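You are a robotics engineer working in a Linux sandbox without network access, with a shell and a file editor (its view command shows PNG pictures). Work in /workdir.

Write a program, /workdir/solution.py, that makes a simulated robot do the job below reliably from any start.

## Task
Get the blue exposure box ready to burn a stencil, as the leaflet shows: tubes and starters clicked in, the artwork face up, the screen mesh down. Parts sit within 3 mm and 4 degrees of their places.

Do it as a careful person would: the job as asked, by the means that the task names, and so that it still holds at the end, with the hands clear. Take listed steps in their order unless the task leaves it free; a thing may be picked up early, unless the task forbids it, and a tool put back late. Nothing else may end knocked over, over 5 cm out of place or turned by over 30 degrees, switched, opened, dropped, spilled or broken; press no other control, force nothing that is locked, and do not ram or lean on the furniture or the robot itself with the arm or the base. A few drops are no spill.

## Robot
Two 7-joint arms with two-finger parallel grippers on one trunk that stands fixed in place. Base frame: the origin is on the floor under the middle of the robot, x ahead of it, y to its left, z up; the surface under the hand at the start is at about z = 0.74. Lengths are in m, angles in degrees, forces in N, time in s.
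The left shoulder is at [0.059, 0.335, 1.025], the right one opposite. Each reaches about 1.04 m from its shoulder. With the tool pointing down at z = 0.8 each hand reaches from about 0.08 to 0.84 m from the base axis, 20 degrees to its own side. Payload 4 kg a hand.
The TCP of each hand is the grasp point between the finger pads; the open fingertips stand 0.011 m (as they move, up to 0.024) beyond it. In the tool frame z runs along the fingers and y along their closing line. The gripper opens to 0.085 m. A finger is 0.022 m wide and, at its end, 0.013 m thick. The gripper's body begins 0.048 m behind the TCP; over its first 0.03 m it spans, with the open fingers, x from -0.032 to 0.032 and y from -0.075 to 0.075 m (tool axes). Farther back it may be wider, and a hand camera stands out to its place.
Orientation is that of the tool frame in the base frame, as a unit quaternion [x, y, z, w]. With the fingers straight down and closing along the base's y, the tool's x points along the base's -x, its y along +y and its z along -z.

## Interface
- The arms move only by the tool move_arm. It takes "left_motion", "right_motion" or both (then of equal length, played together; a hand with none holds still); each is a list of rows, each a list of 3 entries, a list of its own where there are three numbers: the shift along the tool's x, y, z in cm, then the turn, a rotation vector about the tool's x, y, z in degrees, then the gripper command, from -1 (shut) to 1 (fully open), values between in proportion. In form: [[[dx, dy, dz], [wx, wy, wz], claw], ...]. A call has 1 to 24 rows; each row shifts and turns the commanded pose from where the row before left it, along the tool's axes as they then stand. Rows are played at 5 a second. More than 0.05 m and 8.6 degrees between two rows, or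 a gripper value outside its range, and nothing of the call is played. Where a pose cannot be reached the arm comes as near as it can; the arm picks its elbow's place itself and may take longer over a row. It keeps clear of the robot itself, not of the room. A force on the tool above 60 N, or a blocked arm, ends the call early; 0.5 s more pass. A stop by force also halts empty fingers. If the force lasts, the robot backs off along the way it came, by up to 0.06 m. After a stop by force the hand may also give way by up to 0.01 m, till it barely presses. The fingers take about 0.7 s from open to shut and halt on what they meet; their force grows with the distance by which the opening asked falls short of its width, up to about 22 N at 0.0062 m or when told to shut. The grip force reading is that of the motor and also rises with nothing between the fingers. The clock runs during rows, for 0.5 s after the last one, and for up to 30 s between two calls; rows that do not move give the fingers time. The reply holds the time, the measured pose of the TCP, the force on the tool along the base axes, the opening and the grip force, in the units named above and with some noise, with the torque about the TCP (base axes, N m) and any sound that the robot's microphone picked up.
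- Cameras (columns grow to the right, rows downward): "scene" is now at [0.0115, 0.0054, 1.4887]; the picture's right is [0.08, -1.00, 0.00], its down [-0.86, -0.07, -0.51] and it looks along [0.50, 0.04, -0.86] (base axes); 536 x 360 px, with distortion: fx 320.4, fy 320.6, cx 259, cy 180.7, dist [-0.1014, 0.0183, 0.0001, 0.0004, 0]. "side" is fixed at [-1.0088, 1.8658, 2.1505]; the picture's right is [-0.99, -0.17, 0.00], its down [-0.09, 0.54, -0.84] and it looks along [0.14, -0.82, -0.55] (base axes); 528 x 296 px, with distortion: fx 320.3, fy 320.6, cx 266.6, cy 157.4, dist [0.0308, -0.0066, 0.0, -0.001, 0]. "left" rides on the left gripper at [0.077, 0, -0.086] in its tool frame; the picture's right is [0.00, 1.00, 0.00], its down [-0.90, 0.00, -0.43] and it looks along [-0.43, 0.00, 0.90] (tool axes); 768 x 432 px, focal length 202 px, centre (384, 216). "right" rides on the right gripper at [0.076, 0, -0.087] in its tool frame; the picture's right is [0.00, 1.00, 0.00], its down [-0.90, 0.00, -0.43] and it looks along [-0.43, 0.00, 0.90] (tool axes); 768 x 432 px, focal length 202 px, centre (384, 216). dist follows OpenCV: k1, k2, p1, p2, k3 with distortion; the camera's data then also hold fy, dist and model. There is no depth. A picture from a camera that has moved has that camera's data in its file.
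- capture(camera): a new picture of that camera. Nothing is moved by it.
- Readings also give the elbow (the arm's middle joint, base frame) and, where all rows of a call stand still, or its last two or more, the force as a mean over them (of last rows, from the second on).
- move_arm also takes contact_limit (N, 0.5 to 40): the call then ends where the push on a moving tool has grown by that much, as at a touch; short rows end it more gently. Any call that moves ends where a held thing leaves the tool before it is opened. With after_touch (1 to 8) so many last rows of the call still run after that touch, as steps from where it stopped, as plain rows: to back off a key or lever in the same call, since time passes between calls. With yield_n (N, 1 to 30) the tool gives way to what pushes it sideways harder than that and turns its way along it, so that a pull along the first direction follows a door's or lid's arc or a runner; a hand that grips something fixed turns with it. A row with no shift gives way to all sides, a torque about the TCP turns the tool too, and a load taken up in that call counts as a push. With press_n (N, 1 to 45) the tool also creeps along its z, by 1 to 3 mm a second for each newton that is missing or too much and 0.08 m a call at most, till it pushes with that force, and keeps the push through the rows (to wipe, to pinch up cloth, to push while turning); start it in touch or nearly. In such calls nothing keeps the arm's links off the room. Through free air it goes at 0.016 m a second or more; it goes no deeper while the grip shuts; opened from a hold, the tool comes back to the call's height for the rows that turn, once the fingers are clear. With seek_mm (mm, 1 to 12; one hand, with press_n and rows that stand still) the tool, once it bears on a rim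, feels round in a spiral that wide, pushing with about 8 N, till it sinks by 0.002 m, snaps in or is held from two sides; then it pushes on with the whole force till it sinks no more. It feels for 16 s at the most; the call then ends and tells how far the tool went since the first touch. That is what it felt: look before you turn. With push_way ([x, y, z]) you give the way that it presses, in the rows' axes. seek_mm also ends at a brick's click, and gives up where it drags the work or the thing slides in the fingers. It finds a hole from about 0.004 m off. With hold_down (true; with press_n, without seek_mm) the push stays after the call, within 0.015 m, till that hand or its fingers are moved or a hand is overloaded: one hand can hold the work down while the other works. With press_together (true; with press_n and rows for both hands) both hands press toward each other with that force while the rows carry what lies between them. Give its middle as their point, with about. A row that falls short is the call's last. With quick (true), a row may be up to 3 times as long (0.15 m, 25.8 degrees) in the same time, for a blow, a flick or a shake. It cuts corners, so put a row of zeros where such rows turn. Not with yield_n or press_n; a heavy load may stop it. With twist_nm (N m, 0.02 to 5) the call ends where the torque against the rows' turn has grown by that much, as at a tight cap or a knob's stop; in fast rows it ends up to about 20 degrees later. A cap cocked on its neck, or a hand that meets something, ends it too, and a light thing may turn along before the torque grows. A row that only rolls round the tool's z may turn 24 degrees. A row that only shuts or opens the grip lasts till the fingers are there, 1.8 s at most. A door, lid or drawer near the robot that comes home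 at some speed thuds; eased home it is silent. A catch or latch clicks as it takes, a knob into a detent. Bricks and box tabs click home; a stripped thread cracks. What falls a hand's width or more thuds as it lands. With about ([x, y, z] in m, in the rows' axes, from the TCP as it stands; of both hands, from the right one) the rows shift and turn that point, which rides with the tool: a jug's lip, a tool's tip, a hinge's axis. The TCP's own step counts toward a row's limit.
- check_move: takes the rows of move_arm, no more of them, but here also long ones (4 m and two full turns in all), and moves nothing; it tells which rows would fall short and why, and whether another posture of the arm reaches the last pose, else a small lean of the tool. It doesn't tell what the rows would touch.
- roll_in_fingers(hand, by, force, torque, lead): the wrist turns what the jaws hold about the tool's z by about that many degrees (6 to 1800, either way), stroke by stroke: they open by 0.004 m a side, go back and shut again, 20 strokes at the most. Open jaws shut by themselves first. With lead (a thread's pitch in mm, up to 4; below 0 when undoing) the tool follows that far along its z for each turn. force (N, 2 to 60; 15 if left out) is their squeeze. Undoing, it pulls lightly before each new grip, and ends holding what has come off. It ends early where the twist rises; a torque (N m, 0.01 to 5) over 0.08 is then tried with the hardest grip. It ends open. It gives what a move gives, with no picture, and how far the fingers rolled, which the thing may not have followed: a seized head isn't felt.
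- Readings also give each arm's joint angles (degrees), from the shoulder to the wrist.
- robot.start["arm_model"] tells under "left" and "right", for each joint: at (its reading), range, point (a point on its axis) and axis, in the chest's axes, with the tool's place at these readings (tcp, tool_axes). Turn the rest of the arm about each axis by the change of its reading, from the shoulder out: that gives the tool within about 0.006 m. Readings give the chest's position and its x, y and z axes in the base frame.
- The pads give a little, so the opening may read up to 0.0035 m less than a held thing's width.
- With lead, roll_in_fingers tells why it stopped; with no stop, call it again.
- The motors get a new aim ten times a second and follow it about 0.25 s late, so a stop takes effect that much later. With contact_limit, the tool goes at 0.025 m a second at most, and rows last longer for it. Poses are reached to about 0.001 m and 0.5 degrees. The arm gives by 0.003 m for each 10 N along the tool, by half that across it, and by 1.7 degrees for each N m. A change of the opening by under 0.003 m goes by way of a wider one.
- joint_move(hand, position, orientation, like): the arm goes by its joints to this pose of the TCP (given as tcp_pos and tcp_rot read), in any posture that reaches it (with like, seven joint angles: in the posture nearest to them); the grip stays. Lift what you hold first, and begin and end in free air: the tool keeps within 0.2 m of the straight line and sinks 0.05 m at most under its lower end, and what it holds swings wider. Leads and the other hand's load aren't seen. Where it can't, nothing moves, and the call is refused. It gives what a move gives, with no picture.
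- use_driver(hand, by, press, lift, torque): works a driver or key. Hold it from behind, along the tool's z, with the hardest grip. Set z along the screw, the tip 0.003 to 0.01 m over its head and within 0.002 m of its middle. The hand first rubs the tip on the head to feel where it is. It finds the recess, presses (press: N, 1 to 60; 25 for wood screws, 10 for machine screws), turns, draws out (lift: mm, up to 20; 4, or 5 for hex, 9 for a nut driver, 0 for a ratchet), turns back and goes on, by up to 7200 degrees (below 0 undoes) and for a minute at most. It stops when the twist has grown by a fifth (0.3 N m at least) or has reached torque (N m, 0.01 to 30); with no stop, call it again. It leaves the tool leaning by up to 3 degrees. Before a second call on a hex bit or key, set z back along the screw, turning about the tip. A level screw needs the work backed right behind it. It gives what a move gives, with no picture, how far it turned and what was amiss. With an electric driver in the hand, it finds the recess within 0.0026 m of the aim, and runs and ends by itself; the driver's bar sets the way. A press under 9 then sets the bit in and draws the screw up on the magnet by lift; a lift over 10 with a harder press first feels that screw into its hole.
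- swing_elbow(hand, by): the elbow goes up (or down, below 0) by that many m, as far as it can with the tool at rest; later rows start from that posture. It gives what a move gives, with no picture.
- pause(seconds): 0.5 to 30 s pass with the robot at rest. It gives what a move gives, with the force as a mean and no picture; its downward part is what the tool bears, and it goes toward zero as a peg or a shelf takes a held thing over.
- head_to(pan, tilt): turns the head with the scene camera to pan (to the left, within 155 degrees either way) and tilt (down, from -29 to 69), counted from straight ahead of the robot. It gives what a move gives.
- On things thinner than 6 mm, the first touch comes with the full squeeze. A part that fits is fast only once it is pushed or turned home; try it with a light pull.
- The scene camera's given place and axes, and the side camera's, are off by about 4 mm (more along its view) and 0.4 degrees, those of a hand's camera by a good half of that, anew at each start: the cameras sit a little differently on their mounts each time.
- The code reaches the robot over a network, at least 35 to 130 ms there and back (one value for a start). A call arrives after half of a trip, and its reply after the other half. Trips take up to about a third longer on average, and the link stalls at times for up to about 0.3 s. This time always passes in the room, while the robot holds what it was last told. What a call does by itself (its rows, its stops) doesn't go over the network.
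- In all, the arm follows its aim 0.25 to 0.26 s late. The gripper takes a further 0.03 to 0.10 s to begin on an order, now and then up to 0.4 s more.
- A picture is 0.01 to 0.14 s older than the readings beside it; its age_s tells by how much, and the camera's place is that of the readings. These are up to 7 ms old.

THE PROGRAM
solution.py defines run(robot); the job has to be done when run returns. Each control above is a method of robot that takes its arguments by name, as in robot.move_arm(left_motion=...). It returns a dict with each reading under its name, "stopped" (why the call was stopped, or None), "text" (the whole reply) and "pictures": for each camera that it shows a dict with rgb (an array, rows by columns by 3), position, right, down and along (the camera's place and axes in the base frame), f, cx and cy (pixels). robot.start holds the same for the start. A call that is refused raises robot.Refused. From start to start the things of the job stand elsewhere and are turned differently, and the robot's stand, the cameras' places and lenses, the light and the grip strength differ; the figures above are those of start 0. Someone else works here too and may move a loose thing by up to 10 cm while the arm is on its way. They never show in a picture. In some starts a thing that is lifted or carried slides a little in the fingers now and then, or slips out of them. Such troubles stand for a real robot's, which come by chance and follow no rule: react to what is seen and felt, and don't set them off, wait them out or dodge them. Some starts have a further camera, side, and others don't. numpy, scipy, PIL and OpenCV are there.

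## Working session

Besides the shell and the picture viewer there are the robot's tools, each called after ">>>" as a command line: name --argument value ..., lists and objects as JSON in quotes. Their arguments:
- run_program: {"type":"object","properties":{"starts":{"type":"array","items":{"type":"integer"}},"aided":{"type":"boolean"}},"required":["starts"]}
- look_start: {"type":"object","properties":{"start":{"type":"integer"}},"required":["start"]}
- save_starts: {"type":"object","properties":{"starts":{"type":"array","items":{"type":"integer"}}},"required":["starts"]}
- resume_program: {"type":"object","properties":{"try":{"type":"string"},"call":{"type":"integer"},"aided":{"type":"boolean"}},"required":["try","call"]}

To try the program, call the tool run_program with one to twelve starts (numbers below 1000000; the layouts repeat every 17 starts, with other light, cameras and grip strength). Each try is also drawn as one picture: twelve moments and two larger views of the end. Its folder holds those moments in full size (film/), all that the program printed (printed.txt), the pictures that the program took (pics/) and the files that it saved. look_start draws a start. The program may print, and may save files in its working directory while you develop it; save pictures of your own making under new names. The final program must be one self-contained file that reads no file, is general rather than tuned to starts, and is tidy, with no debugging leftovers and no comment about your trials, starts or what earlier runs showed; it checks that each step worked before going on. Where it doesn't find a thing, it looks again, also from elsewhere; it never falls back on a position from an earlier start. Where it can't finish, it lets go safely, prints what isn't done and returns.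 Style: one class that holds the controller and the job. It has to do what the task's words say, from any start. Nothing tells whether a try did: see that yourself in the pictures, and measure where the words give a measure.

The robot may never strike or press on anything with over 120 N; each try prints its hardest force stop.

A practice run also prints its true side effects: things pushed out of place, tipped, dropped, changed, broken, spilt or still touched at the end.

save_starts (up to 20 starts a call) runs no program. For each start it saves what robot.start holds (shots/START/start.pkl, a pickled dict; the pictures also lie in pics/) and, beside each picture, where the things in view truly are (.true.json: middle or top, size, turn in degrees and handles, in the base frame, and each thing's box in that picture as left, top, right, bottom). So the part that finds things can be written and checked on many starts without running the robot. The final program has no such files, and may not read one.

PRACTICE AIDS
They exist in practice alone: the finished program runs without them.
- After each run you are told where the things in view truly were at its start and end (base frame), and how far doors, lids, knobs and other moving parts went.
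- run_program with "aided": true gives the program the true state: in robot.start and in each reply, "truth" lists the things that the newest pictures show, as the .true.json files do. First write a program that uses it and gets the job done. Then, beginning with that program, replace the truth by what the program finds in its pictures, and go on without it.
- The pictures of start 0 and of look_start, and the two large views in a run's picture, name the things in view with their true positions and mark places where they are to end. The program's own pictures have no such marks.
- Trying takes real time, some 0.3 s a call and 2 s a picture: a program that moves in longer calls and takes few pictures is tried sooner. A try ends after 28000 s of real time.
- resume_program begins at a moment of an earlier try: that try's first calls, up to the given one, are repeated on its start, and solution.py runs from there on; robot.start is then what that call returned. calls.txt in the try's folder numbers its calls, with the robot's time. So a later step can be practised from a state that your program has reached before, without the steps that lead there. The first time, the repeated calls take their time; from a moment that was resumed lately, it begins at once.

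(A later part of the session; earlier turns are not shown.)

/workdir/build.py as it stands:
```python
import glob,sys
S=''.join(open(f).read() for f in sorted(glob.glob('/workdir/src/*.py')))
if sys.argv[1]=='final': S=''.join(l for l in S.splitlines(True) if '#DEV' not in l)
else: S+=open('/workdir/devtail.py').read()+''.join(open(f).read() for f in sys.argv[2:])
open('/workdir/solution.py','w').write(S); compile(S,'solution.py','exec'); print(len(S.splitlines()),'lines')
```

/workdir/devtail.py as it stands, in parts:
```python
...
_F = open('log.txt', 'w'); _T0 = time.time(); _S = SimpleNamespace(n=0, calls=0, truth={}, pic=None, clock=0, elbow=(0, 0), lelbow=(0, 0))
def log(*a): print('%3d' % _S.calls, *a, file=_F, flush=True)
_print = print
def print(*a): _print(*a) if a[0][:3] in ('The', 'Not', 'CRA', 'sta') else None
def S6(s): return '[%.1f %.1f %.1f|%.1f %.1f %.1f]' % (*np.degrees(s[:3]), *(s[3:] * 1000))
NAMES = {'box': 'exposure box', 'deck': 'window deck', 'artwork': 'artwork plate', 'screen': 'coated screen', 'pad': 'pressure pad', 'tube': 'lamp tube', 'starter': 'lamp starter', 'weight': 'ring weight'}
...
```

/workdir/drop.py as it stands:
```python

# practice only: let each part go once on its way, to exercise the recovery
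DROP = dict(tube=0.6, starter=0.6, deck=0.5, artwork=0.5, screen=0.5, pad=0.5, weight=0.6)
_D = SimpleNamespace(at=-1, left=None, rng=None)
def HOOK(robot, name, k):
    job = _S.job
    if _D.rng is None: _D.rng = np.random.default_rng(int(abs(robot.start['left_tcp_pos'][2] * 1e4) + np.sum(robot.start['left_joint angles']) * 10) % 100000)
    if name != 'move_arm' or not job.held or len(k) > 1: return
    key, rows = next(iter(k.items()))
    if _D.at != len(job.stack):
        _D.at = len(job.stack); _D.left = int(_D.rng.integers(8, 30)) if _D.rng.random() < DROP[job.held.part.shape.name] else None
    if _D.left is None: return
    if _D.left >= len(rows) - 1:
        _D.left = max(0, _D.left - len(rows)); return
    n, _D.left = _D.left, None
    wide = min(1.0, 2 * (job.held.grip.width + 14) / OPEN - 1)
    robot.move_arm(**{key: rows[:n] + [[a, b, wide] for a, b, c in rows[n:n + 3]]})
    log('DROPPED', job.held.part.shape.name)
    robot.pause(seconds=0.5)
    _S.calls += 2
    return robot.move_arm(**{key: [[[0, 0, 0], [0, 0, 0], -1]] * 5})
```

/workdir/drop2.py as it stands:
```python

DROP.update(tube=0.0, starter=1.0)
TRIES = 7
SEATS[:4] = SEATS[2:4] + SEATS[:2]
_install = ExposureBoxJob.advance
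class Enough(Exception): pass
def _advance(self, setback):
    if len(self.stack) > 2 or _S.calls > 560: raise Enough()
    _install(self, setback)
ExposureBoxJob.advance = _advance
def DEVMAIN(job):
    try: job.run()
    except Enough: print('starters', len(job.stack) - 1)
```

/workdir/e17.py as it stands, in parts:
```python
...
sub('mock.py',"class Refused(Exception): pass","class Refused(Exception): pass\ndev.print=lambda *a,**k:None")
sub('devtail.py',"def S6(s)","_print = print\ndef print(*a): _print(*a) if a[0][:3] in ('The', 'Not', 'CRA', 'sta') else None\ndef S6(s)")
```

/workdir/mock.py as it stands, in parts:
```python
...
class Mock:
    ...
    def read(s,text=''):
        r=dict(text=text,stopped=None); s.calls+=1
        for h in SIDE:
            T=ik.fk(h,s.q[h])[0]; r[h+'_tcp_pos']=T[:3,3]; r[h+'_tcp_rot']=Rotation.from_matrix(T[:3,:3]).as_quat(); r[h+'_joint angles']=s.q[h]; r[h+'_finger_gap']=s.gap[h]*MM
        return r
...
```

```bash
cd /workdir; python - <<'E'
s=open('devtail.py').read()
s=s.replace("def log(*a): print('%3d' % _S.calls, *a, file=_F, flush=True)\n_print = print\n","_print = print\ndef log(*a): _print('%3d' % _S.calls, *a, file=_F, flush=True)\n")
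s=s.replace("def print(*a): _print(*a) if a[0][:3] in ('The', 'Not', 'CRA', 'sta') else None","def print(*a): _print(*a) if str(a[0])[:3] in ('The', 'Not', 'CRA', 'sta') else log(*a)")
open('devtail.py','w').write(s)
E
cat src/d_job.py | head -420
```

```text
# ---------------------------------------------------------------- the controller and the job

TRIES = 10
TRIES = 5  #DEV
DETOUR = 25
LAYERS = (DECK, SCREEN, PAD)
LOOSE_SHAPES = (*LAYERS, ARTWORK, TUBE, WEIGHT, STARTER)
# the least score at which a fit counts as the part
TRUST = {"box": 0.4, "tube": 0.34, "starter": 0.5, "deck": 0.42, "artwork": 0.48, "screen": 0.48, "pad": 0.48,
         "weight": 0.55}


def misplacement(shape, T, goal):
    """By how many mm and degrees a part at T is off the goal, in the nearest of its like poses."""
    if shape.round:
        degrees = min(angle(T[:3, 2], way * goal[:3, 2]) for way in (1, -1))
    else:
        degrees = min(np.degrees(np.linalg.norm(step_between(T @ twin, goal)[:3])) for twin in shape.twins)
    return np.linalg.norm(T[:3, 3] - goal[:3, 3]) / MM, degrees


def among(thing, things):
    return any(thing is other for other in things)


def shift(parts, leader, T):
    """Moves parts as one, so that the leader comes to T."""
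    change = T @ inv(leader.T)
    for part in parts:
        part.T = change @ part.T


class ExposureBoxJob:
    """Works with one hand at a time while the other waits at its side."""

    class Setback(Exception):
        """A step didn't work; the job goes on after a new look for the part at fault, or at the whole table."""

        def __init__(self, message, part=None):
            super().__init__(message)
            self.part = part

    def __init__(self, robot):
        self.robot = robot
        self.reading = robot.start
        self.hand = None
        self.gap = OPEN
        self.mounts = {}
        self.stack = []
        self.loose = []
        self.doubts = []
        self.finds = []
        self.held = None
        self.clutter, self.rough = np.zeros((2, *MAP_SIZE), np.float32)
        self.clicked = False
        self.surveys = 0
        self.tried = Counter()

    # ------------------------------------------------------------ moving

    def tool(self):
        turn = Rotation.from_quat(self.reading[self.hand + "_tcp_rot"]).as_rotvec(degrees=True)
        return pose(self.reading[self.hand + "_tcp_pos"], turn)

    def opening(self):
        return self.reading[self.hand + "_finger_gap"] / MM

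    def joints(self):
        return np.array(self.reading[self.hand + "_joint angles"])

    def rows(self, poses, rest=1):
        steps = [step_between(a, b) for a, b in zip([self.tool(), *poses], poses)] + [np.zeros(6)] * rest
        return [[(step[3:] * 100).tolist(), np.degrees(step[:3]).tolist(), 2 * self.gap / OPEN - 1] for step in steps]

    def play(self, rows, **options):
        """Plays rows, minding the sounds and the held part; tells whether they were stopped on the way."""
        self.reading = self.robot.move_arm(**{self.hand + "_motion": rows}, **options)
        for line in self.reading["text"].splitlines():
            for sound in re.findall(r"\b(snap|pop)\b", line) if "heard" in line else ():
                self.clicked = sound == "snap"
        if self.held:
            self.held.part.T = self.tool() @ self.held.T
            if self.opening() < self.held.grip.width - 6 or "left the tool" in str(self.reading["stopped"]):
                part, self.held = self.held.part, None
                log('LOST at', self.tool()[:3, 3].round(3), 'gap %.1f' % self.opening())  #DEV
                raise self.Setback(f"the {part.shape.name} slipped out of the fingers", part)
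        return bool(self.reading["stopped"])

    def move(self, poses, rest=1, **options):
        """Plays the poses and some rows at rest; tells whether it was stopped on the way."""
        rows = self.rows(poses, rest)
        return any(self.play(rows[i:i + 24], **options) for i in range(0, len(rows), 24))

    def strayed(self):
        """Whether the upper arm has rolled so far that the elbow leans to a side; outward counts sooner."""
        return not -18 < self.joints()[2] < 30

    def elbow_up(self):
        """Swings the elbow back up if it has strayed to a side; tells whether it is up now."""
        if self.strayed():
            before = self.joints().round()  #DEV
            self.reading = self.robot.swing_elbow(hand=self.hand, by=0.1)
            if abs(before[2]) > 36: log('   swing', before.astype(int), self.joints().round().astype(int))  #DEV
        return not self.strayed()

    def unwind(self):
        """Changes to the posture with the elbow up where a swing doesn't get it there; the hand must be high."""
        if not self.elbow_up():
            with suppress(self.robot.Refused):
                self.reading = self.robot.joint_move(
                    hand=self.hand, position=self.reading[self.hand + "_tcp_pos"],
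                    orientation=self.reading[self.hand + "_tcp_rot"], like=[-17, 14, 0, 90, 0, 76, self.joints()[6]])
            log('joint_move', self.joints().round())  #DEV

    def fingers(self, gap):
        self.gap = gap
        self.move([], rest=3)

    def align(self, goal, tries=4):
        """Brings the tool to a nearby pose as exactly as the arm allows."""
        for _ in range(tries):
            step = step_between(self.tool(), goal)
            if np.linalg.norm(step[3:]) < 0.45 * MM and np.degrees(np.linalg.norm(step[:3])) < 0.25:
                return
            self.move(leg(self.tool(), goal))

    def feel(self, goal, slow=0.012, limit=4):
        """Goes straight to the goal, slowly at the end; tells whether a touch stopped it."""
        start = self.tool()
        share = max(0.0, 1 - slow / (np.linalg.norm(goal[:3, 3] - start[:3, 3]) + 1e-9))
        near = nudged(start, share * step_between(start, goal))
        return self.move(leg(start, near, 5 * MM, 2) + leg(near, goal, 2 * MM, 1), contact_limit=limit)

    def others(self, *skipped):
        """Shapes and poses of the known parts, without the one in the hand and the skipped ones."""
        skipped += (self.held.part,) if self.held else ()
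        return [(part.shape, part.T) for part in self.stack + self.loose if not among(part, skipped)]

    def headroom(self):
        """A function that tells by how much a tool pose must rise to keep the hand and its load over all things."""
        terrain = widened(np.maximum(self.clutter, heights_of(self.others())), 0.015).clip(TABLE + 0.02)
        body = hand_points(self.held.grip.width if self.held else OPEN)
        if self.held:
            body = np.vstack([body, carry(self.held.T, self.held.part.shape.points)])

        def lack(T):
            points = carry(T, body)
            return max(0.0, (terrain[cells(points)] + 0.022 - points[..., 2]).max())

        return lack

    def over(self, T, height=0.0):
        """A pose at least so high over T that is within reach and clear of all things."""
        lack = self.headroom()
        for _ in range(2):
            height += lack(within_reach(self.hand, raised(T, height)))
        return within_reach(self.hand, raised(T, min(height, CEILING - T[2, 3])))

    def route(self, start, goal, bulge, lack):
        """The cost and the poses of a way from over the start to over the goal, in a bow toward the robot.

        It stays short of the last joint's stop; a load is kept low, and rises only where it must.
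        """
        joint = -SIDE[self.hand] * self.joints()[6]
        rolls = joint + wrap(roll(self.hand, start) - joint), roll(self.hand, goal)
        a, b = (np.r_[T[:2, 3], turn, yaw_and_lean(T)[1]] for T, turn in zip((start, goal), rolls))
        way = np.linalg.norm((b - a)[:2]) + np.pi * bulge
        shares = np.linspace(0, 1, int(max(way / 0.024, (abs(b - a)[2:].sum() + 150 * way) / 8)) + 2)
        steps = a + np.outer(shares, b - a)
        places = np.c_[steps[:, 0] - bulge * np.sin(np.pi * shares), steps[:, 1], np.full(len(shares), TABLE)]
        places[[0, -1], 2] = start[2, 3], goal[2, 3]
        ramps = way * np.abs(shares[:, None] - shares) * bool(self.held)
        least = min(20, slack(self.hand, start) - 1, slack(self.hand, goal) - 1)
        for _ in range(4):
            places[:, 2] = np.minimum((places[:, 2] - ramps).max(1), CEILING)
            poses = [within_reach(self.hand, upright(place, easy_yaw(self.hand, place) + step[2], step[3:]), least)
                     for place, step in zip(places, steps)]
            short = np.array([lack(T) for T in poses])
            if short.max() < 2 * MM:
                break
            places[:, 2] += short
        cramped = min(stretch(self.hand, T) for T in poses) < SHORTEST
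        return places[:, 2].max() + 0.5 * bulge + 10 * short.max() + 0.1 * cramped, poses

    def travel(self, goal):
        """Goes to a pose; where the hand has to turn much, it doesn't do so at a steep lean."""
        start = self.tool()
        if np.degrees(np.linalg.norm(step_between(start, goal)[:3])) > 20:
            for T in (start, goal):
                if eased(T) is not T:
                    self.hop(self.over(eased(T)))
        self.hop(goal)

    def hop(self, goal):
        """Goes up, across and down to a pose, as low as the things on the way allow."""
        start, lack = self.tool(), self.headroom()
        level = min((self.route(start, goal, bulge, lack) for bulge in (0.0, 0.06, 0.12)), key=first)[1]
        corners = [start, *level, goal]
        legs = [leg(a, b) for a, b in zip(corners, corners[1:]) if np.abs(a - b).max() > 1e-4]
        rows, stopped = self.rows([T for poses in legs for T in poses + poses[-1:] * (len(poses) > 1)]), False
        while rows and not stopped:
            count = 10 if self.elbow_up() else 5
            stopped, rows = self.play(rows[:count]), rows[count:]
        if stopped or np.linalg.norm(self.tool()[:3, 3] - goal[:3, 3]) > 0.02:
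            raise self.Setback(f"the {self.hand} arm didn't get where it was sent")

    def rest(self):
        """Sends the hand at work to its waiting place."""
        self.gap = OPEN
        place = np.array([0.46, 0.04 + 0.46 * SIDE[self.hand], CEILING])
        self.travel(upright(place, easy_yaw(self.hand, place) - 70 * SIDE[self.hand]))
        self.unwind()

    def use(self, hand):
        if hand != self.hand:
            self.rest()
            self.hand = hand

    # ------------------------------------------------------------ looking

    def picture(self):
        """A view of the hand's camera; a held part is measured in it too."""
        tool = self.tool()
        view = make_view(self.robot.capture(camera=self.hand)["pictures"][self.hand], tool,
                         self.mounts.get(self.hand, np.zeros(6)),
                         [carry(tool, body) for body in hand_bodies(self.opening())])
        held = self.held
        if held:
            held.part.T, moved = in_fingers(held.part.shape, tool @ held.prior, view, self.others())
            held.T = inv(tool) @ held.part.T
            held.prior = held.T if moved else held.prior
            view.load = [(held.part.shape, held.part.T)]
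        keep(self, view)  #DEV
        return view

    def picture_from(self, T):
        self.travel(T)
        return self.picture()

    def look(self, part):
        """Views from here and from beside here, two of which show much of the part."""
        here, lack, others = self.picture(), self.headroom(), self.others(part)

        def merit(T):
            view, shift = copy(here), T @ inv(here.tool)
            view.T, view.load = shift @ here.T, [(shape, shift @ load) for shape, load in here.load]
            shown = len(visible(view, part.shape, part.T, others)[0])
            return shown / np.linalg.norm(view.T[:3, 3] - part.T[:3, 3])

        shifts = carry(spin(yaw_and_lean(here.tool)[0]),
                       list(product((-0.06, 0, 0.06), (-0.16, -0.1, -0.05, 0.05, 0.1, 0.16), (0, 0.04))))
        places = [within_reach(self.hand, pose(shift) @ here.tool) for shift in shifts]
        places = [T for T in places if not lack(T) and abs(roll(self.hand, T)) < 165
                  and slack(self.hand, T) > 0 and across(self.hand, T) < 0.24]
        places.sort(key=lambda T: -merit(T) / (1 + 2 * np.linalg.norm(T[:3, 3] - here.tool[:3, 3])))
        views = [here]
        if places:
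            views.append(self.picture_from(places[0]))
            apart = [T for T in places if np.linalg.norm(T[:3, 3] - places[0][:3, 3]) > 0.07]
            if apart and merit(here.tool) < 0.5 * merit(places[0]):
                views.append(self.picture_from(apart[0]))
        return views

    def look_round(self, place, turns):
        """Views from all round a place on the table."""
        self.gap = OPEN
        outward = (place - shoulder(self.hand)) * (1, 1, 0)
        middle = np.r_[place[:2], TABLE + 0.21] - unit(outward) * max(0.0, np.linalg.norm(outward) - 0.62)
        yaws = easy_yaw(self.hand, middle) - SIDE[self.hand] * np.array(turns)
        return [self.picture_from(self.over(upright(middle, yaw) @ spot(x=-30))) for yaw in yaws]

    def measured(self, part, views, sigma, lenience=0.0):
        """The pose of a part that should be near its known one."""
        others = self.others(part)
        found = measure(part.shape, part.T, views, others, sigma)
        if not among(part, self.stack):
            found = straightened(part.shape, found, views, others)
        log(' confirm', part.shape.name, '%.2f' % found.score, found.count, S6(step_between(part.T, found.T)), ERR(part.shape, found.T))  #DEV
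        newest = fit(part.shape, found.T, views[-1:], others, spread(1, 1.5))
        if newest.count > 60 and newest.score < 0.7 * found.score: log('  NEWEST %.2f' % newest.score, newest.count)  #DEV
        if found.score < TRUST[part.shape.name] - lenience or (newest.count > 60 and newest.score < 0.4 * found.score):
            self.doubts.append((part.shape, part.T[:3, 3]))
            raise self.Setback(f"the {part.shape.name} isn't where it was", part)
        return found.T

    def locate_stack(self, views, reach):
        """Measures the stack, within reach mm, by its lowest layer in sight; then how each further one lies on it."""
        lowest, *further = [i for i, part in enumerate(self.stack) if among(part.shape, LAYERS)] or [0]
        sigma = spread((FIXED, FIXED, reach / 2), reach)
        shift(self.stack, self.stack[lowest], self.measured(self.stack[lowest], views, sigma))
        sigma = spread((FIXED, FIXED, 1), (1.5, 1.5, FIXED))
        for i in further:
            shift(self.stack[i:], self.stack[i], self.measured(self.stack[i], views, sigma))

    def survey(self):
        """Finds the stack and the loose parts, along further lines over the table while any is missing."""
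        views = []
        for round_, x in enumerate(np.roll(SURVEY_LINES, -self.surveys)):
            pairs = {hand: self.scan(hand, x) for hand in SIDE}
            views += [pair[0] for hand in SIDE for pair in pairs[hand]]
            self.find_stack(views)
            if not self.stack:
                continue
            known, self.loose = self.loose, []
            for hand in SIDE:
                if hand not in self.mounts:
                    self.map_clutter(pairs)
                    self.calibrate(hand, [view for pair in pairs[hand] for view in pair])
            for part in known:
                self.admit(part.shape, [measure(part.shape, part.T, views, self.others())], views)
            table = plan_views(views, *WORK_AREA)
            self.rough[cells(table.plane)] = cv2.blur(np.hypot(*table(2)), (3, 3))
            for shape in filter(self.missing, LOOSE_SHAPES):
                self.find(shape, views, table, self.stack[0].T[:3, 3] if round_ else None)
            self.map_clutter(pairs)
            if not any(map(self.missing, LOOSE_SHAPES)):
                break
        self.surveys += 1
        self.doubts = [(shape, place) for shape, place in self.doubts if not self.missing(shape)]
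        if not self.stack:
            raise self.Setback("the box wasn't found")

    def scan(self, hand, x):
        """Three pairs of views of the hand's half of the table."""
        self.use(hand)
        self.gap = OPEN
        places = [(x + ahead, 0.04 + SIDE[hand] * aside)
                  for ahead, aside in ((-0.05, 0.46), (0.05, 0.26), (-0.05, 0.06))]
        return [[self.picture_from(within_reach(hand, upright((x + step, y, CEILING), 90 * SIDE[hand])))
                 for step in (-0.02, 0.02)] for x, y in places]

    def map_clutter(self, pairs):
        self.clutter = clutter(np.vstack([stereo(*pair) for hand in SIDE for pair in pairs[hand]]), self.others())

    def find_stack(self, views):
        """Looks for the box, or for the topmost large part on it."""
        large = [part for part in self.stack if among(part.shape, (BOX, *LAYERS))]
        shape, level = (large[-1].shape, large[-1].T[2, 3] - TABLE) if large else (BOX, 0.0)
        rests = [raised(rest, level) for rest in shape.rests]
        found = max(search(shape, rests, views, plan_views(views, *WORK_AREA), [], 3), key=lambda f: f.score)
        log('stack', shape.name, '%.2f' % found.score, ERR(shape, found.T))  #DEV
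        if found.score < TRUST[shape.name]:
            return
        if large:
            shift(self.stack, large[-1], min((levelled(found.T) @ twin for twin in shape.twins),
                                             key=lambda T: angle(T[:3, 0], large[-1].T[:3, 0])))
        else:
            self.stack = [SimpleNamespace(shape=BOX, T=levelled(found.T))]

    def calibrate(self, hand, views):
        """Finds how the camera sits on the hand, from views round the box, and corrects the given views."""
        self.use(hand)
        mount = calibrate(views[2:] + self.look_round(self.stack[0].T[:3, 3], (110, 35, -35, -110)), self.stack[0].T)
        log('mount', hand, None if mount is None else S6(mount))  #DEV
        if mount is None:
            raise self.Setback(f"the {hand} camera couldn't be matched to the box")
        self.mounts[hand] = mount
        for view in views:
            view.T = nudged(view.given, mount)

    def missing(self, shape):
        """Whether a part of this shape is neither seated nor known to lie somewhere."""
        return sum(seat.shape is shape for seat in SEATS) > sum(part.shape is shape for part in self.stack + self.loose)

    def forget(self, part):
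        self.loose = [other for other in self.loose if other is not part]

    def admit(self, shape, fits, views):
        """Takes the most trusted fits as the missing parts, but none at a place that has twice proved empty."""
        rated = [(credit(shape, found, views, self.others()), found) for found in fits]
        for trust, found in sorted(rated, key=first, reverse=True):
            doubts = sum(shape is other and np.linalg.norm(found.T[:3, 3] - place) < 0.012 + shape.size / 4
                         for other, place in self.doubts)
            if (self.missing(shape) and trust > TRUST[shape.name] and doubts < 2
                    and not collides(shape, found.T, self.others())):
                log('found', shape.name, '%.2f' % trust, found.T[:3, 3].round(3), 'up %.2f' % found.T[2, 2], ERR(shape, found.T))  #DEV
                self.loose.append(SimpleNamespace(shape=shape, T=found.T))
                self.finds.append(found.T[:2, 3])

    def find(self, shape, views, table, near=None):
        """Searches a map of the table for missing parts of a shape; near a place, also tumbled and on other things."""
        others, count = self.others(), 12 if shape.round else 3
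        low = (0, 0.008, 0.016) if shape.round else (0.006, 0.017)
        fits = search(shape, [raised(T, floor) for T in shape.rests for floor in low], views, table, others, count)
        if near is not None:
            high = np.arange(0.015, heights_of(others).max() - TABLE + 0.004, 0.009)
            aloft = plan_views([unexplained(view, others) for view in views], near[:2], (0.22, 0.22), table.cell)
            for layer, floor, rests in [*product([table], (0, 0.009), [shape.tumbled]),
                                        *product([aloft], high, (shape.rests, shape.tumbled))]:
                fits += search(shape, [raised(T, floor) for T in rests], views, layer, others,
                               count // 3, apart=layer is table)
        self.admit(shape, fits, views)

    def find_again(self, part):
        """Looks for a loose part round the place where it was last seen; tells whether it was found."""
        place = part.T[:3, 3]
        views = self.look_round(place, (110, 0, -110))
        self.forget(part)
        self.admit(part.shape, [measure(part.shape, part.T, views, self.others())], views)
        if self.missing(part.shape):
            self.find(part.shape, views, plan_views(views, place[:2], (0.22, 0.22), WORK_AREA[2]), place)
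        if self.missing(part.shape):
            self.doubts.append((part.shape, place))
        return not self.missing(part.shape)

    # ------------------------------------------------------------ choosing a grip

    def crowding(self, things):
        """A function that gives the cost of the things and the clutter near some points."""
        maps = [(widened(self.clutter, margin), weight) for margin, weight in ((0.005, 1.0), (0.02, 0.15))]

        def cost(points):
            total = sum(weight * np.clip(4 * (heights[cells(points)] - points[:, 2]).max() / MM + 4, 0, 40)
                        for heights, weight in maps)
            for shape, place in things:
                local = carry(inv(place), points)
                near = local[((local > shape.points.min(0) - 0.012) & (local < shape.points.max(0) + 0.012)).all(1)]
                room = distance(shape, near).min(initial=1.0) / MM
```

```bash
cd /workdir; cat src/d_job.py | tail -n +421
```

```text
                total += (max(0.0, 12 - room) / 5) ** 2 + 25 * max(0.0, 2 - room)
            return total

        return cost

    def cheapest(self, poses, hand, gap, crowding):
        """The cost and the pose of the best of these tool poses, leaving out those that lean very steeply."""
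        best = np.inf, None
        for cost, T in sorted(((strain(hand, T), T) for T in poses if T[2, 2] < -0.67), key=first):
            if cost >= best[0]:
                break
            best = min(best, (cost + crowding(swept(T, gap)), T), key=first)
        return best

    def base(self, seat):
        return next(part for part in self.stack if part.shape is seat.base)

    def place(self, seat):
        return self.base(seat).T @ seat.T

    def centred_place(self, seat):
        """The seat's place if its base lay in the middle of the stack."""
        middle = np.mean([part.T[:2, 3] for part in self.stack if among(part.shape, (BOX, DECK, SCREEN))], 0)
        return pose([*(middle - self.base(seat).T[:2, 3]), 0]) @ self.place(seat)

    def plan(self, parts, hands, seat, limit=100.0):
        """The cheapest part, hand and grip for a seat, or for laying it elsewhere; None if all cost over the limit."""
        best, shape = SimpleNamespace(cost=limit, part=None), parts[0].shape
        ways = GRIPS[shape.name] + ([] if seat else ODD_GRIPS.get(shape.name, []))
        for part in parts:
            at_pick, at_seat = self.crowding(self.others()), self.crowding(self.others(part))
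            foot = carry(part.T, part.shape.points)[:, 2].min()
            floor = TABLE + BOARD * (foot > TABLE + BOARD - 2.5 * MM)
            for grip, hand in product(sorted(ways, key=lambda grip: grip.cost), hands):
                if grip.cost >= best.cost:
                    break
                poses = part.T @ shape.twins @ grip.T
                lowest = carry(poses, grip.tips)[..., 2].min(1)
                cost, T = self.cheapest(poses[lowest > min(floor, foot) - 0.5 * MM], hand, grip.opening, at_pick)
                cost += grip.cost + 3 * (self.tried[hand] + self.tried[id(grip)]) + (0 if seat else DETOUR)
                if seat and cost < best.cost:
                    cost += self.cheapest(self.place(seat) @ shape.twins @ grip.T, hand, grip.release, at_seat)[0]
                if cost < best.cost:
                    best = SimpleNamespace(cost=cost, part=part, hand=hand, grip=grip, T=T, floor=floor, seat=seat)
        if best.part is None:
            return None
        log('plan' if seat else 'PLAN ASIDE', shape.name, best.hand, '%.1f' % best.cost, best.grip.T[:3, 3].round(3), 'gc %.1f' % best.grip.cost, 'tilt %.0f roll %.0f' % (angle(best.T[:3, 2], -UP), roll(best.hand, best.T)))  #DEV
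        return best

    def plan_stroke(self, part, hands, toward):
        """The cheapest hand and stroke that roll a part into the open, to the given side if there is one."""
        if not part.shape.round or abs(part.T[2, 2]) > 0.3:
            return None
        best, crowding = SimpleNamespace(cost=60.0, hand=None), self.crowding(self.others(part))
        axis = carry(part.T, np.outer(np.linspace(-1, 1, 18), UP) * part.shape.points[:, 2].max())
        for stroke, hand in product(strokes(part.shape, part.T), hands):
            cost = strain(hand, stroke.T) + (0.017 - stroke.length) / 0.002
            if cost < best.cost and stroke.way @ toward >= 0:
                end = pose(2 * stroke.length * stroke.way) @ stroke.T
                cost += crowding(np.vstack([swept(stroke.T, 0), swept(end, 0)]))
                cost += crowding(np.vstack([axis + stroke.way * step for step in (0.008, 0.016, 0.024)]))
                if cost < best.cost:
                    best = SimpleNamespace(cost=cost, hand=hand, **vars(stroke))
        if best.hand: log('stroke', best.hand, '%.1f' % best.cost, best.way, best.length, 'tilt %.0f roll %.0f' % (angle(best.T[:3, 2], -UP), roll(best.hand, best.T)))  #DEV
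        return best if best.hand else None

    # ------------------------------------------------------------ taking and seating

    def inspect(self, part, plan):
        """Measures a loose part anew from over the planned pose; gives the views."""
        self.use(plan.hand)
        self.gap = OPEN
        self.travel(self.over(eased(plan.T), 0.075))
        views = self.look(part)
        part.T = self.measured(part, views, spread(4, 4))
        return views

    def fetch(self, seat):
        """Takes up a part for the seat; one that lies in the box comes first."""
        parts = [part for part in self.loose if part.shape is seat.shape]
        parts = [part for part in parts if over_box(part.T, self.stack[0].T)] or parts
        if not parts:
            raise self.Setback(f"no {seat.shape.name} was found")
        for _ in range(5):
            plan = self.plan(parts, SIDE, seat)
            part, cost = (plan.part, plan.cost) if plan else (parts[0], 100.0)
            if cost > DETOUR:
                plan = self.plan([part], SIDE, None, cost) or plan
            if not (plan and plan.cost < 50) and self.roll_away(part):
                continue
            if not plan:
                break
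            self.tried[plan.hand] += 1
            views = self.inspect(part, plan)
            plan = self.plan([part], [plan.hand], plan.seat, plan.cost + 20)
            if plan and self.take(plan, views):
                if plan.seat:
                    return
                self.lay_ready(seat)
        raise self.Setback(f"the {seat.shape.name} couldn't be gripped", part)

    def take(self, plan, views):
        """Closes the fingers on a part and lifts it; tells whether they got it."""
        part, grip = plan.part, plan.grip
        in_part = inv(part.T) @ plan.T
        self.tried[id(grip)] += 1
        self.gap = grip.opening
        self.travel(within_reach(self.hand, plan.T @ spot(z=-45)))
        last = self.picture()
        part.T = self.measured(part, views + [last], spread(1.5, 1.5))
        goal = part.T @ in_part
        lowest = carry(goal, grip.tips)[:, 2].min()
        goal = goal @ pose(-UP * max(0.0, plan.floor + 0.8 * MM - lowest))
        if not self.feel(goal @ spot(z=-24), slow=0):
            self.align(goal @ spot(z=-24), tries=2)
            touched = self.feel(goal)
        else:
            touched = True
        short = step_between(self.tool(), goal)[5]
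        log(' at grip', touched, S6(step_between(goal, self.tool())))  #DEV
        if touched and short > 2.5 * MM:
            away = self.note_obstacle(grip)
            self.withdraw()
            self.roll_away(part, away)
            return False
        if touched:
            self.move([self.tool() @ spot(z=tip(grip.opening) - tip(grip.width) - 1.5)])
        elif abs(short) > 0.8 * MM:
            self.feel(goal)
        T = inv(nudged(in_part, step_between(part.T @ in_part, self.tool()) * (0, 1, 0, 1, 0, 1)))
        self.fingers(0)
        log(' gap %.1f' % self.opening())  #DEV
        if abs(self.opening() - grip.width + 1) > 4:
            self.fingers(grip.opening)
            self.withdraw()
            return False
        self.held = SimpleNamespace(part=part, grip=grip, T=T, prior=T, origin=part.T)
        self.move(leg(self.tool(), raised(self.tool(), 0.025), 6 * MM))
        return True

    def open_places(self, T):
        """The held part, tilted as at T, at the best places to lay it: open, plain and among those of the finds."""
        held, crowding, rough = self.held, self.crowding(self.others()), widened(self.rough, MAP_CELL)
        shape, low, high = held.part.shape, np.min(self.finds, 0), np.max(self.finds, 0)
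        T = min(T @ shape.twins, key=lambda T: (T @ inv(held.T))[2, 2])
        if angle((T @ inv(held.T))[:3, 2], -UP) > STEEPEST:
            return []
        turned = np.array(spins(30, 360)) @ pose([*-T[:2, 3], TABLE + BOARD - carry(T, shape.points)[:, 2].min()]) @ T
        choices, best = [], [(100.0, None)]
        for x, y in product(*(np.arange(a, b + MM, 0.02) for a, b in zip(low, high))):
            place, poses = np.array([x, y, TABLE + 0.03]), pose((x, y, 0)) @ turned
            awkward = sum(min(20, strain(hand, upright(place, easy_yaw(hand, place)))) for hand in SIDE)
            choices += zip(awkward + 40 * rough[cells(carry(poses, shape.points))].max(1), poses)
        for cost, T in sorted(choices, key=first)[:len(choices) // 3]:
            tool = T @ inv(held.T)
            outward = max(0.0, abs(wrist(tool)[1]) - abs(shoulder(self.hand)[1]))
            cost += strain(self.hand, tool) + (outward / 0.04) ** 2
            if cost < best[0][0] + 4:
                cost += crowding(np.vstack([swept(tool, OPEN), carry(T, shape.points)]))
                best = sorted([*best, (cost, T)], key=first)[:12]
        log(' open places', ['%.1f' % cost for cost, T in best])  #DEV
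        return [SimpleNamespace(shape=shape, T=T) for cost, T in best if cost < min(best[0][0] + 4, 100.0)]

    def lay_ready(self, seat):
        """Lays the held part in the open, as upright as the grip allows, and so that it is easy to take again."""
        held = self.held
        parts = next(filter(None, map(self.open_places, (seat.shape.rests[0], seat.shape.tumbled[0], held.origin))), [])
        if parts:
            plan = self.plan(parts, SIDE, seat) or self.plan(parts, SIDE, None)
            held.origin = plan.part.T if plan else parts[0].T
        log('ASIDE', held.origin[:3, 3], 'up %.1f' % held.origin[2, 2], len(parts), 'tilt %.0f' % angle((held.origin @ inv(held.T))[:3, 2], -UP))  #DEV
        self.clear_hand()

    def note_obstacle(self, grip):
        """Feels which fingertip has landed on something and maps that; gives the way away from it."""
        self.press(8, hold_down=True)
        tool = self.tool()
        away = np.sign(tool[:3, 0] @ self.reading[self.hand + "_torque"])
        log(' OBSTACLE', tool[:3, :3].T @ self.reading[self.hand + "_torque"], self.reading[self.hand + "_contact_force"], tool[:3, 1])  #DEV
        landed = carry(tool, [np.array([0, -away * (grip.opening / 2 + 4), tip(grip.opening)]) * MM])
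        np.maximum.at(self.clutter, cells(landed), landed[:, 2])
        return away * tool[:3, 1]

    def roll_away(self, part, toward=np.zeros(3)):
        """Rolls a lying round part from what it lies against, under the shut fingertips; tells whether it could."""
        stroke = self.plan_stroke(part, SIDE, toward)
        if stroke:
            self.inspect(part, stroke)
            stroke = self.plan_stroke(part, [stroke.hand], stroke.way)
        if not stroke:
            return False
        self.gap = 0
        self.travel(stroke.T @ spot(z=-40))
        if not self.feel(stroke.T @ spot(z=-10), slow=0):
            self.align(stroke.T @ spot(z=-10), tries=2)
            self.feel(stroke.T @ spot(z=5), limit=2)
        start = self.tool()
        on_top = abs(step_between(start, stroke.T)[5]) < 3.5 * MM
        log(' on top', on_top, S6(step_between(stroke.T, start)))  #DEV
        if on_top:
            self.move(leg(start, pose(2 * stroke.length * stroke.way) @ start, 2 * MM),
                      press_n=3, push_way=(-start[2, :3]).tolist())
            part.T = pose(stroke.length * stroke.way) @ part.T
            log(' rolled', (self.tool() - start)[:3, 3] / MM)  #DEV
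        self.withdraw()
        return on_top

    def withdraw(self):
        self.move(leg(self.tool(), within_reach(self.hand, self.tool() @ spot(z=-40)), 0.01, 3))

    def release(self):
        grip, self.held = self.held.grip, None
        self.gap = grip.release
        self.move([raised(self.tool(), -1 * MM)], rest=3)
        self.withdraw()

    def press(self, force, **options):
        self.move([], rest=5, press_n=force, push_way=(-self.tool()[2, :3]).tolist(), **options)

    def click_home(self, part):
        """Presses on a part from above with the shut fingertips."""
        top = carry(part.T, part.shape.points)[:, 2].max()
        start = self.tool()
        start[:2, 3] += (np.r_[part.T[:2, 3], top + 0.012] - carry(start, [UP * tip(0) * MM])[0])[:2]
        start[2, 3] = top + 0.012 - tip(0) * MM * start[2, 2]
        self.fingers(0)
        self.feel(start, slow=0)
        self.feel(raised(start, -0.018), limit=8)
        self.withdraw()

    def centre(self, place):
        """Eases the held part to a place within the play of its seat."""
        for _ in range(3):
            off = (place - self.held.part.T)[:2, 3]
            log(' centre', (off / MM).round(1), 'h %.1f' % ((self.held.part.T - place)[2, 3] / MM))  #DEV
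            if np.linalg.norm(off) < 0.8 * MM:
                break
            self.move([raised(self.tool(), 2 * MM)])
            self.align(pose([*(place - self.held.part.T)[:2, 3], 0]) @ self.tool(), tries=3)
            self.feel(raised(self.tool(), -5 * MM), limit=3)

    def insert(self, seat):
        """Lowers the held part into its seat and lets go of it there."""
        held, base = self.held, self.base(seat)
        poses = self.place(seat) @ seat.shape.twins @ inv(held.T)
        chosen = self.cheapest(poses, self.hand, held.grip.release, self.crowding(self.others()))[1]
        if chosen is None:
            raise self.Setback(f"the {seat.shape.name}'s seat is out of reach")
        in_base = inv(base.T) @ chosen @ held.T

        def goal(height):
            return raised(base.T @ in_base @ inv(held.T), height)

        def height():
            return held.part.T[2, 3] - self.place(seat)[2, 3]

        for attempt in range(4):
            self.travel(self.over(goal(seat.entry)))
            views = self.look(base)
            self.locate_stack(views, 3)
            self.travel(self.over(goal(seat.entry)))
            self.feel(goal(seat.entry + 6 * MM), slow=0)
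            self.locate_stack(views + [self.picture()], 1)
            self.align(goal(seat.entry + 3 * MM))
            log(' hover', S6(step_between(goal(seat.entry + 3 * MM), self.tool())), 'tilt %.0f roll %.0f' % (angle(self.tool()[:3, 2], -UP), roll(self.hand, self.tool())))  #DEV
            self.clicked = False
            self.feel(goal(-3 * MM), slow=seat.entry + 6 * MM)
            log(' down', bool(self.reading['stopped']), self.clicked, 'h %.1f' % (height() / MM), S6(step_between(goal(0), self.tool())))  #DEV
            if seat.clicks and height() < 4.5 * MM and not self.clicked:
                self.press(12)
                log(' press', self.clicked, 'h %.1f' % (height() / MM))  #DEV
            if not seat.clicks and 1.2 * MM < height() < seat.entry - 2 * MM:
                self.press(7)
                log(' press h %.1f' % (height() / MM))  #DEV
            if height() > 2.5 * MM and attempt and not self.clicked:
                self.press(9, seek_mm=2 + attempt / 2)
                log(' seek h %.1f' % (height() / MM), S6(step_between(goal(0), self.tool())))  #DEV
            self.picture()
            degrees = misplacement(seat.shape, held.part.T, self.place(seat))[1]
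            log(' in seat %.1f mm %.1f deg h %.1f' % (*misplacement(seat.shape, held.part.T, self.place(seat)), height() / MM))  #DEV
            if self.clicked if seat.clicks else height() < 2.5 * MM and degrees < 4:
                break
            upside_down = seat.shape is STARTER and attempt and height() < 1.5 * MM
            self.move(leg(self.tool(), raised(self.tool(), seat.entry + 6 * MM - height()), 5 * MM))
            if upside_down:
                held.T, held.prior, held.origin = (T @ UPENDED for T in (held.T, held.prior, held.origin))
                self.lay_ready(seat)
                raise self.Setback("the starter went in wrong end first and didn't click", held.part)
        else:
            raise self.Setback(f"the {seat.shape.name} didn't go into its seat", held.part)
        if not seat.clicks:
            self.centre(self.centred_place(seat))
        self.release()
        if seat.clicks and not self.clicked:
            self.click_home(held.part)

    def check(self, part, seat):
        """Looks at a part that was let go in its seat; tells whether it sits right."""
        self.travel(self.over(self.tool(), 0.03))
        self.fingers(OPEN)
        views = self.look(part)
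        part.T = self.measured(part, views, spread(2, 2), lenience=0.1)
        if part.shape is not DECK:
            self.locate_stack(views, 1.5)
        in_box = pose([*(self.stack[0].T - self.base(seat).T)[:2, 3], 0]) @ self.place(seat)
        millimetres, degrees = np.max([misplacement(part.shape, part.T, T) for T in (self.place(seat), in_box)], 0)
        log('CHECK', seat.shape.name, '%.1f mm %.1f deg' % (millimetres, degrees), ((part.T - self.place(seat))[:3, 3] / MM).round(1), ((part.T - in_box)[:2, 3] / MM).round(1), self.clicked)  #DEV
        right = millimetres < 2.7 and (self.clicked and degrees < 5 if seat.clicks else degrees < 3.5)
        verdict = ("clicked in" if seat.clicks else "in place") if right else "to be redone"
        print(f"{part.shape.name.capitalize()} {verdict}: {millimetres:.1f} mm, {degrees:.1f} degrees off.")
        return right

    def install(self, seat):
        """Brings a part to its seat; it joins the stack if it sits right, and else stays loose to be gripped anew."""
        dump(self)  #DEV
        self.fetch(seat)
        part = self.held.part
        self.insert(seat)
        if self.check(part, seat):
            if not part.shape.round:
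                part.T = raised(levelled(part.T), (self.place(seat) - part.T)[2, 3])
            self.forget(part)
            self.stack.append(part)
            self.tried.clear()

    def clear_hand(self):
        """Sets a held part down at its origin, or right below if the arm can't get there, and raises the hand."""
        if self.held:
            goal = raised(self.held.origin @ inv(self.held.T), -BOARD - 3 * MM)
            try:
                self.travel(self.over(goal, 0.03))
            except self.Setback:
                if not self.held:
                    raise
                goal = raised(self.tool(), TABLE - self.tool()[2, 3])
            self.feel(goal, slow=0.025)
            self.release()
        self.move(leg(self.tool(), self.over(self.tool(), 0.03), 0.01, 3))
        self.gap = OPEN

    # ------------------------------------------------------------ the job

    def prepare(self):
        for self.hand in ("right", "left"):
            self.reading = self.robot.swing_elbow(hand=self.hand, by=0.1)
            self.unwind()
            self.rest()

    def recover(self, setback):
        self.clear_hand()
        if not (among(setback.part, self.loose) and self.find_again(setback.part)):
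            self.survey()

    def advance(self, setback):
        """Gets over the last setback, if there was one, and fills the next seat."""
        if setback:
            self.recover(setback)
        self.install(SEATS[len(self.stack) - 1])

    def attempt(self, step, *arguments):
        """Runs a step; gives the setback that ended it, or None."""
        try:
            step(*arguments)
        except self.Setback as setback:
            log('SETBACK', setback)  #DEV
            print(f"Setback: {setback}.")
            return setback
        except (self.robot.Refused, ValueError, IndexError) as error:
            log('REFUSED', error, traceback.format_exc())  #DEV
            print(f"Setback: {error}.")
            return self.Setback(str(error))
        return None

    def run(self):
        self.attempt(self.prepare)
        self.work(self.Setback("nothing has been seen yet"))

    def work(self, setback):
        """Fills the seats in their order, with several tries for each, and takes the hand away."""
        tries = Counter()
        while len(self.stack) <= len(SEATS) and tries[len(self.stack)] < TRIES:
            tries[len(self.stack)] += 1
            setback = self.attempt(self.advance, setback)
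        self.attempt(self.clear_hand)
        if not self.held:
            self.attempt(self.rest)
        undone = ", ".join(seat.shape.name for seat in SEATS[max(len(self.stack) - 1, 0):])
        print(f"Not done: {undone} ({setback or 'it would not sit right'})." if undone else "The box is ready.")


def run(robot):
    ExposureBoxJob(robot).run()
```

```bash
cd /workdir; python build.py dev drop.py drop2.py; cat mock.py | head -80; cat summ.sh lg.sh
```

```text
1814 lines
# offline arm: runs install() with min-norm IK and no pictures; usage: mock.py MODE SEEDS...
from dev import *
import dev,ik
dev.in_fingers=lambda shape,T,view,others:(T,False)
class Refused(Exception): pass
dev.print=lambda *a,**k:None
class Mock:
    Refused=Refused
    def __init__(s):
        s.q={h:np.array([-17,14,0,90,0,76,70.]) for h in SIDE}; s.gap={h:85. for h in SIDE}; s.Q=[]; s.E=[]; s.W=[]; s.calls=0; s.short=0; s.job=None; s.snap=True
        for h in SIDE:
            p=np.array([0.46,0.04+0.46*SIDE[h],CEILING]); s.q[h]=ik.follow(h,s.q[h],[upright(p,easy_yaw(h,p)-70*SIDE[h])]*20)[-1]
        s.start=s.read()
    def read(s,text=''):
        r=dict(text=text,stopped=None); s.calls+=1
        for h in SIDE:
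            T=ik.fk(h,s.q[h])[0]; r[h+'_tcp_pos']=T[:3,3]; r[h+'_tcp_rot']=Rotation.from_matrix(T[:3,:3]).as_quat(); r[h+'_joint angles']=s.q[h]; r[h+'_finger_gap']=s.gap[h]*MM
        return r
    def move_arm(s,**k):
        h='left' if 'left_motion' in k else 'right'; T=ik.fk(h,s.q[h])[0]; text=''
        for d,w,c in k[h+'_motion']:
            assert np.linalg.norm(d)<=5 and np.linalg.norm(w)<=8.6
            T=T@pose(np.array(d)/100,w); s.q[h]=ik.follow(h,s.q[h],[T]*2)[-1]; s.Q.append(s.q[h]); F,P,_=ik.fk(h,s.q[h]); s.E.append(P[3][1]*SIDE[h]); s.W.append((h[0],F[:3,3],round(angle(F[:3,2],-UP)),(F[:3,3]-WRIST*F[:3,2])[1].round(2),s.q[h].round(),len(s.job.notes)))
            s.short=max(s.short,np.linalg.norm(F[:3,3]-T[:3,3])); s.gap[h]=max((c+1)/2*85,s.width)
        if s.job.held and 'contact_limit' in k and s.snap: text='heard: snap'
        return s.read(text)
    def swing_elbow(s,hand,by):
        q=s.q[hand]; T,P,A=ik.fk(hand,q); z0=P[3][2]
        for _ in range(60):
            _,P,A=ik.fk(hand,q); J=np.vstack([A.T,np.cross(A,T[:3,3]-P).T]); n=np.linalg.svd(J)[2][-1]*2
            c=[ik.follow(hand,q+d,[T])[-1] for d in (n,-n)]; z=[ik.fk(hand,x)[1][3][2] for x in c]; i=int(np.argmax(z))
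            if z[i]<P[3][2]+0.0003 or z[i]>z0+by: break
            q=c[i]
        s.q[hand]=q; return s.read()
    def joint_move(s,hand,position,orientation,like):
        s.q[hand]=ik.follow(hand,like,[ik.fk(hand,s.q[hand])[0]]*20)[-1]; s.jm=1; return s.read()
    def capture(s,camera):
        T=ik.fk(camera,s.q[camera])[0]; R=T[:3,:3]
        return dict(pictures={camera:dict(rgb=np.zeros((432,768,3),np.uint8),position=carry(T,[[0.077,0,-0.086]])[0],right=R@[0,1,0],down=R@[-0.902,0,-0.431],along=R@[-0.431,0,0.902],f=202,cx=384,cy=216)})
class Job(ExposureBoxJob):
    def measured(s,part,*a,**k): return part.T
    def locate_stack(s,*a): pass
    def check(s,part,seat): super().check(part,seat); return True
    def take(s,plan,views): s.robot.width=plan.grip.width-1; s.notes.append('%s%s%.0f/t%.0f'%('' if plan.seat else '^',plan.hand[0],plan.cost,angle(plan.T[:3,2],-UP))); return super().take(plan,views)
    def roll_away(s,*a): s.notes.append('ROLL'); return False
    def centre(s,p): pass
    def clear_hand(s):
        if s.held: T=s.held.origin; s.notes.append('@%s u%.0f t%.0f r%.2f'%(T[:2,3],T[2,2],angle((T@inv(s.held.T))[:3,2],-UP),widened(s.rough,0.005)[cells(carry(T,s.held.part.shape.points))].max()))
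        super().clear_hand()
    def find_again(s,p): s.robot.snap=True; return True
    def survey(s): pass
    def release(s):
        s.held.part.T=raised(s.held.part.T,0.003 if over_box(s.held.part.T,s.stack[0].T) else 0.003); super().release()
mode=sys.argv[1]
for a in map(int,sys.argv[2:]):
    g=np.random.default_rng(a); s=17+a%17; t0=time.time()
    K=[SimpleNamespace(shape=SH[n],T=T) for n,T in pickle.load(open(rundir(s)+'/known.pk','rb'))]
    R=Mock(); R.width=0; j=R.job=Job(R); j.notes=[]; j.hand='left'; j.stack=K[:1]; j.loose=K[1:]; j.finds=[k.T[:2,3] for k in K[1:]]; j.clutter=np.load(rundir(s)+'/clutter.npy')
    n=10
    if mode!='normal':
        tb=plan_views([v for v in allv(s) if 'survey' in v.name][::2],*WORK_AREA); j.rough[cells(tb.plane)]=cv2.blur(np.hypot(*tb(2)),(3,3))
    if mode=='lying':
        k=2+a%2; n=k+1
        for st in SEATS[:k]:
            p=[q for q in j.loose if q.shape is st.shape][0]; j.forget(p); p.T=j.place(st); j.stack.append(p)
        ps=[q for q in j.loose if q.shape is STARTER]; p=ps[0]
        for q in ps[1:]: j.forget(q)
        o=p.T[:2,3].copy()
        while True:
            xy=o+(K[0].T[:2,3]-o)*g.uniform(0,1)+g.normal(0,0.04,2)
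            T=pose([*xy,TABLE+0.0104],g.uniform(0,360)*UP)@pose(turn=(0,90,0))
            if over_box(T,K[0].T): T=raised(T,0.015)
            if xy[0]>0.26 and all(distance(sh,carry(inv(X),carry(T,STARTER.points))).min()>-0.0005 for sh,X in j.others(p)): break
        p.T=T; j.notes.append('%s%s'%(xy,'BOX'*int(over_box(T,K[0].T)))); R.snap=bool(a//2%2)
    sb=None
    for _ in range(n+3-len(j.stack)):
        if len(j.stack)>n: break
        sb=j.attempt(j.advance,sb)
        if sb: j.notes.append('<'+str(sb)[4:24]+'>')
    Q=np.array(R.Q or [np.zeros(7)])
# summ.sh RUNPREFIX : compact view of the logs
for d in runs/$1*; do echo "== $d"; grep -E "SETBACK|REFUSED|LOST|MOVED|CHECK|END|Error|seek|press h|found.* up [-0]\.[0-8]|heard: (thud|pop)" $d/log.txt | grep -v "found tube" | sed 's/stopped in row.*//; s/  held.*MOVED/ MOVED/' | awk '/CHECK/{c=c" "substr($3,1,3) $4"/"$6; next} {if(c)print c; c=""; print substr($0,1,130)} END{if(c)print c}'; done
# lg.sh RUN [from] [to] : a log without the routine lines
awk -v a=${2:-0} -v b=${3:-9999} '$1>=a && $1<=b' runs/$1*/log.txt | grep -vE "confirm (box|deck|screen|pad) 0\.[6-9]|found (deck|screen|pad|artwork)" | sed 's/stopped in row \([0-9]*\).*now l[a-z]*/row \1/; s/stopped in row \([0-9]*\) (.*changed by.* F/row \1 F/; s/true-prior/tp/; s/contact_limit/cl/' | cut -c1-${W:-140}
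```

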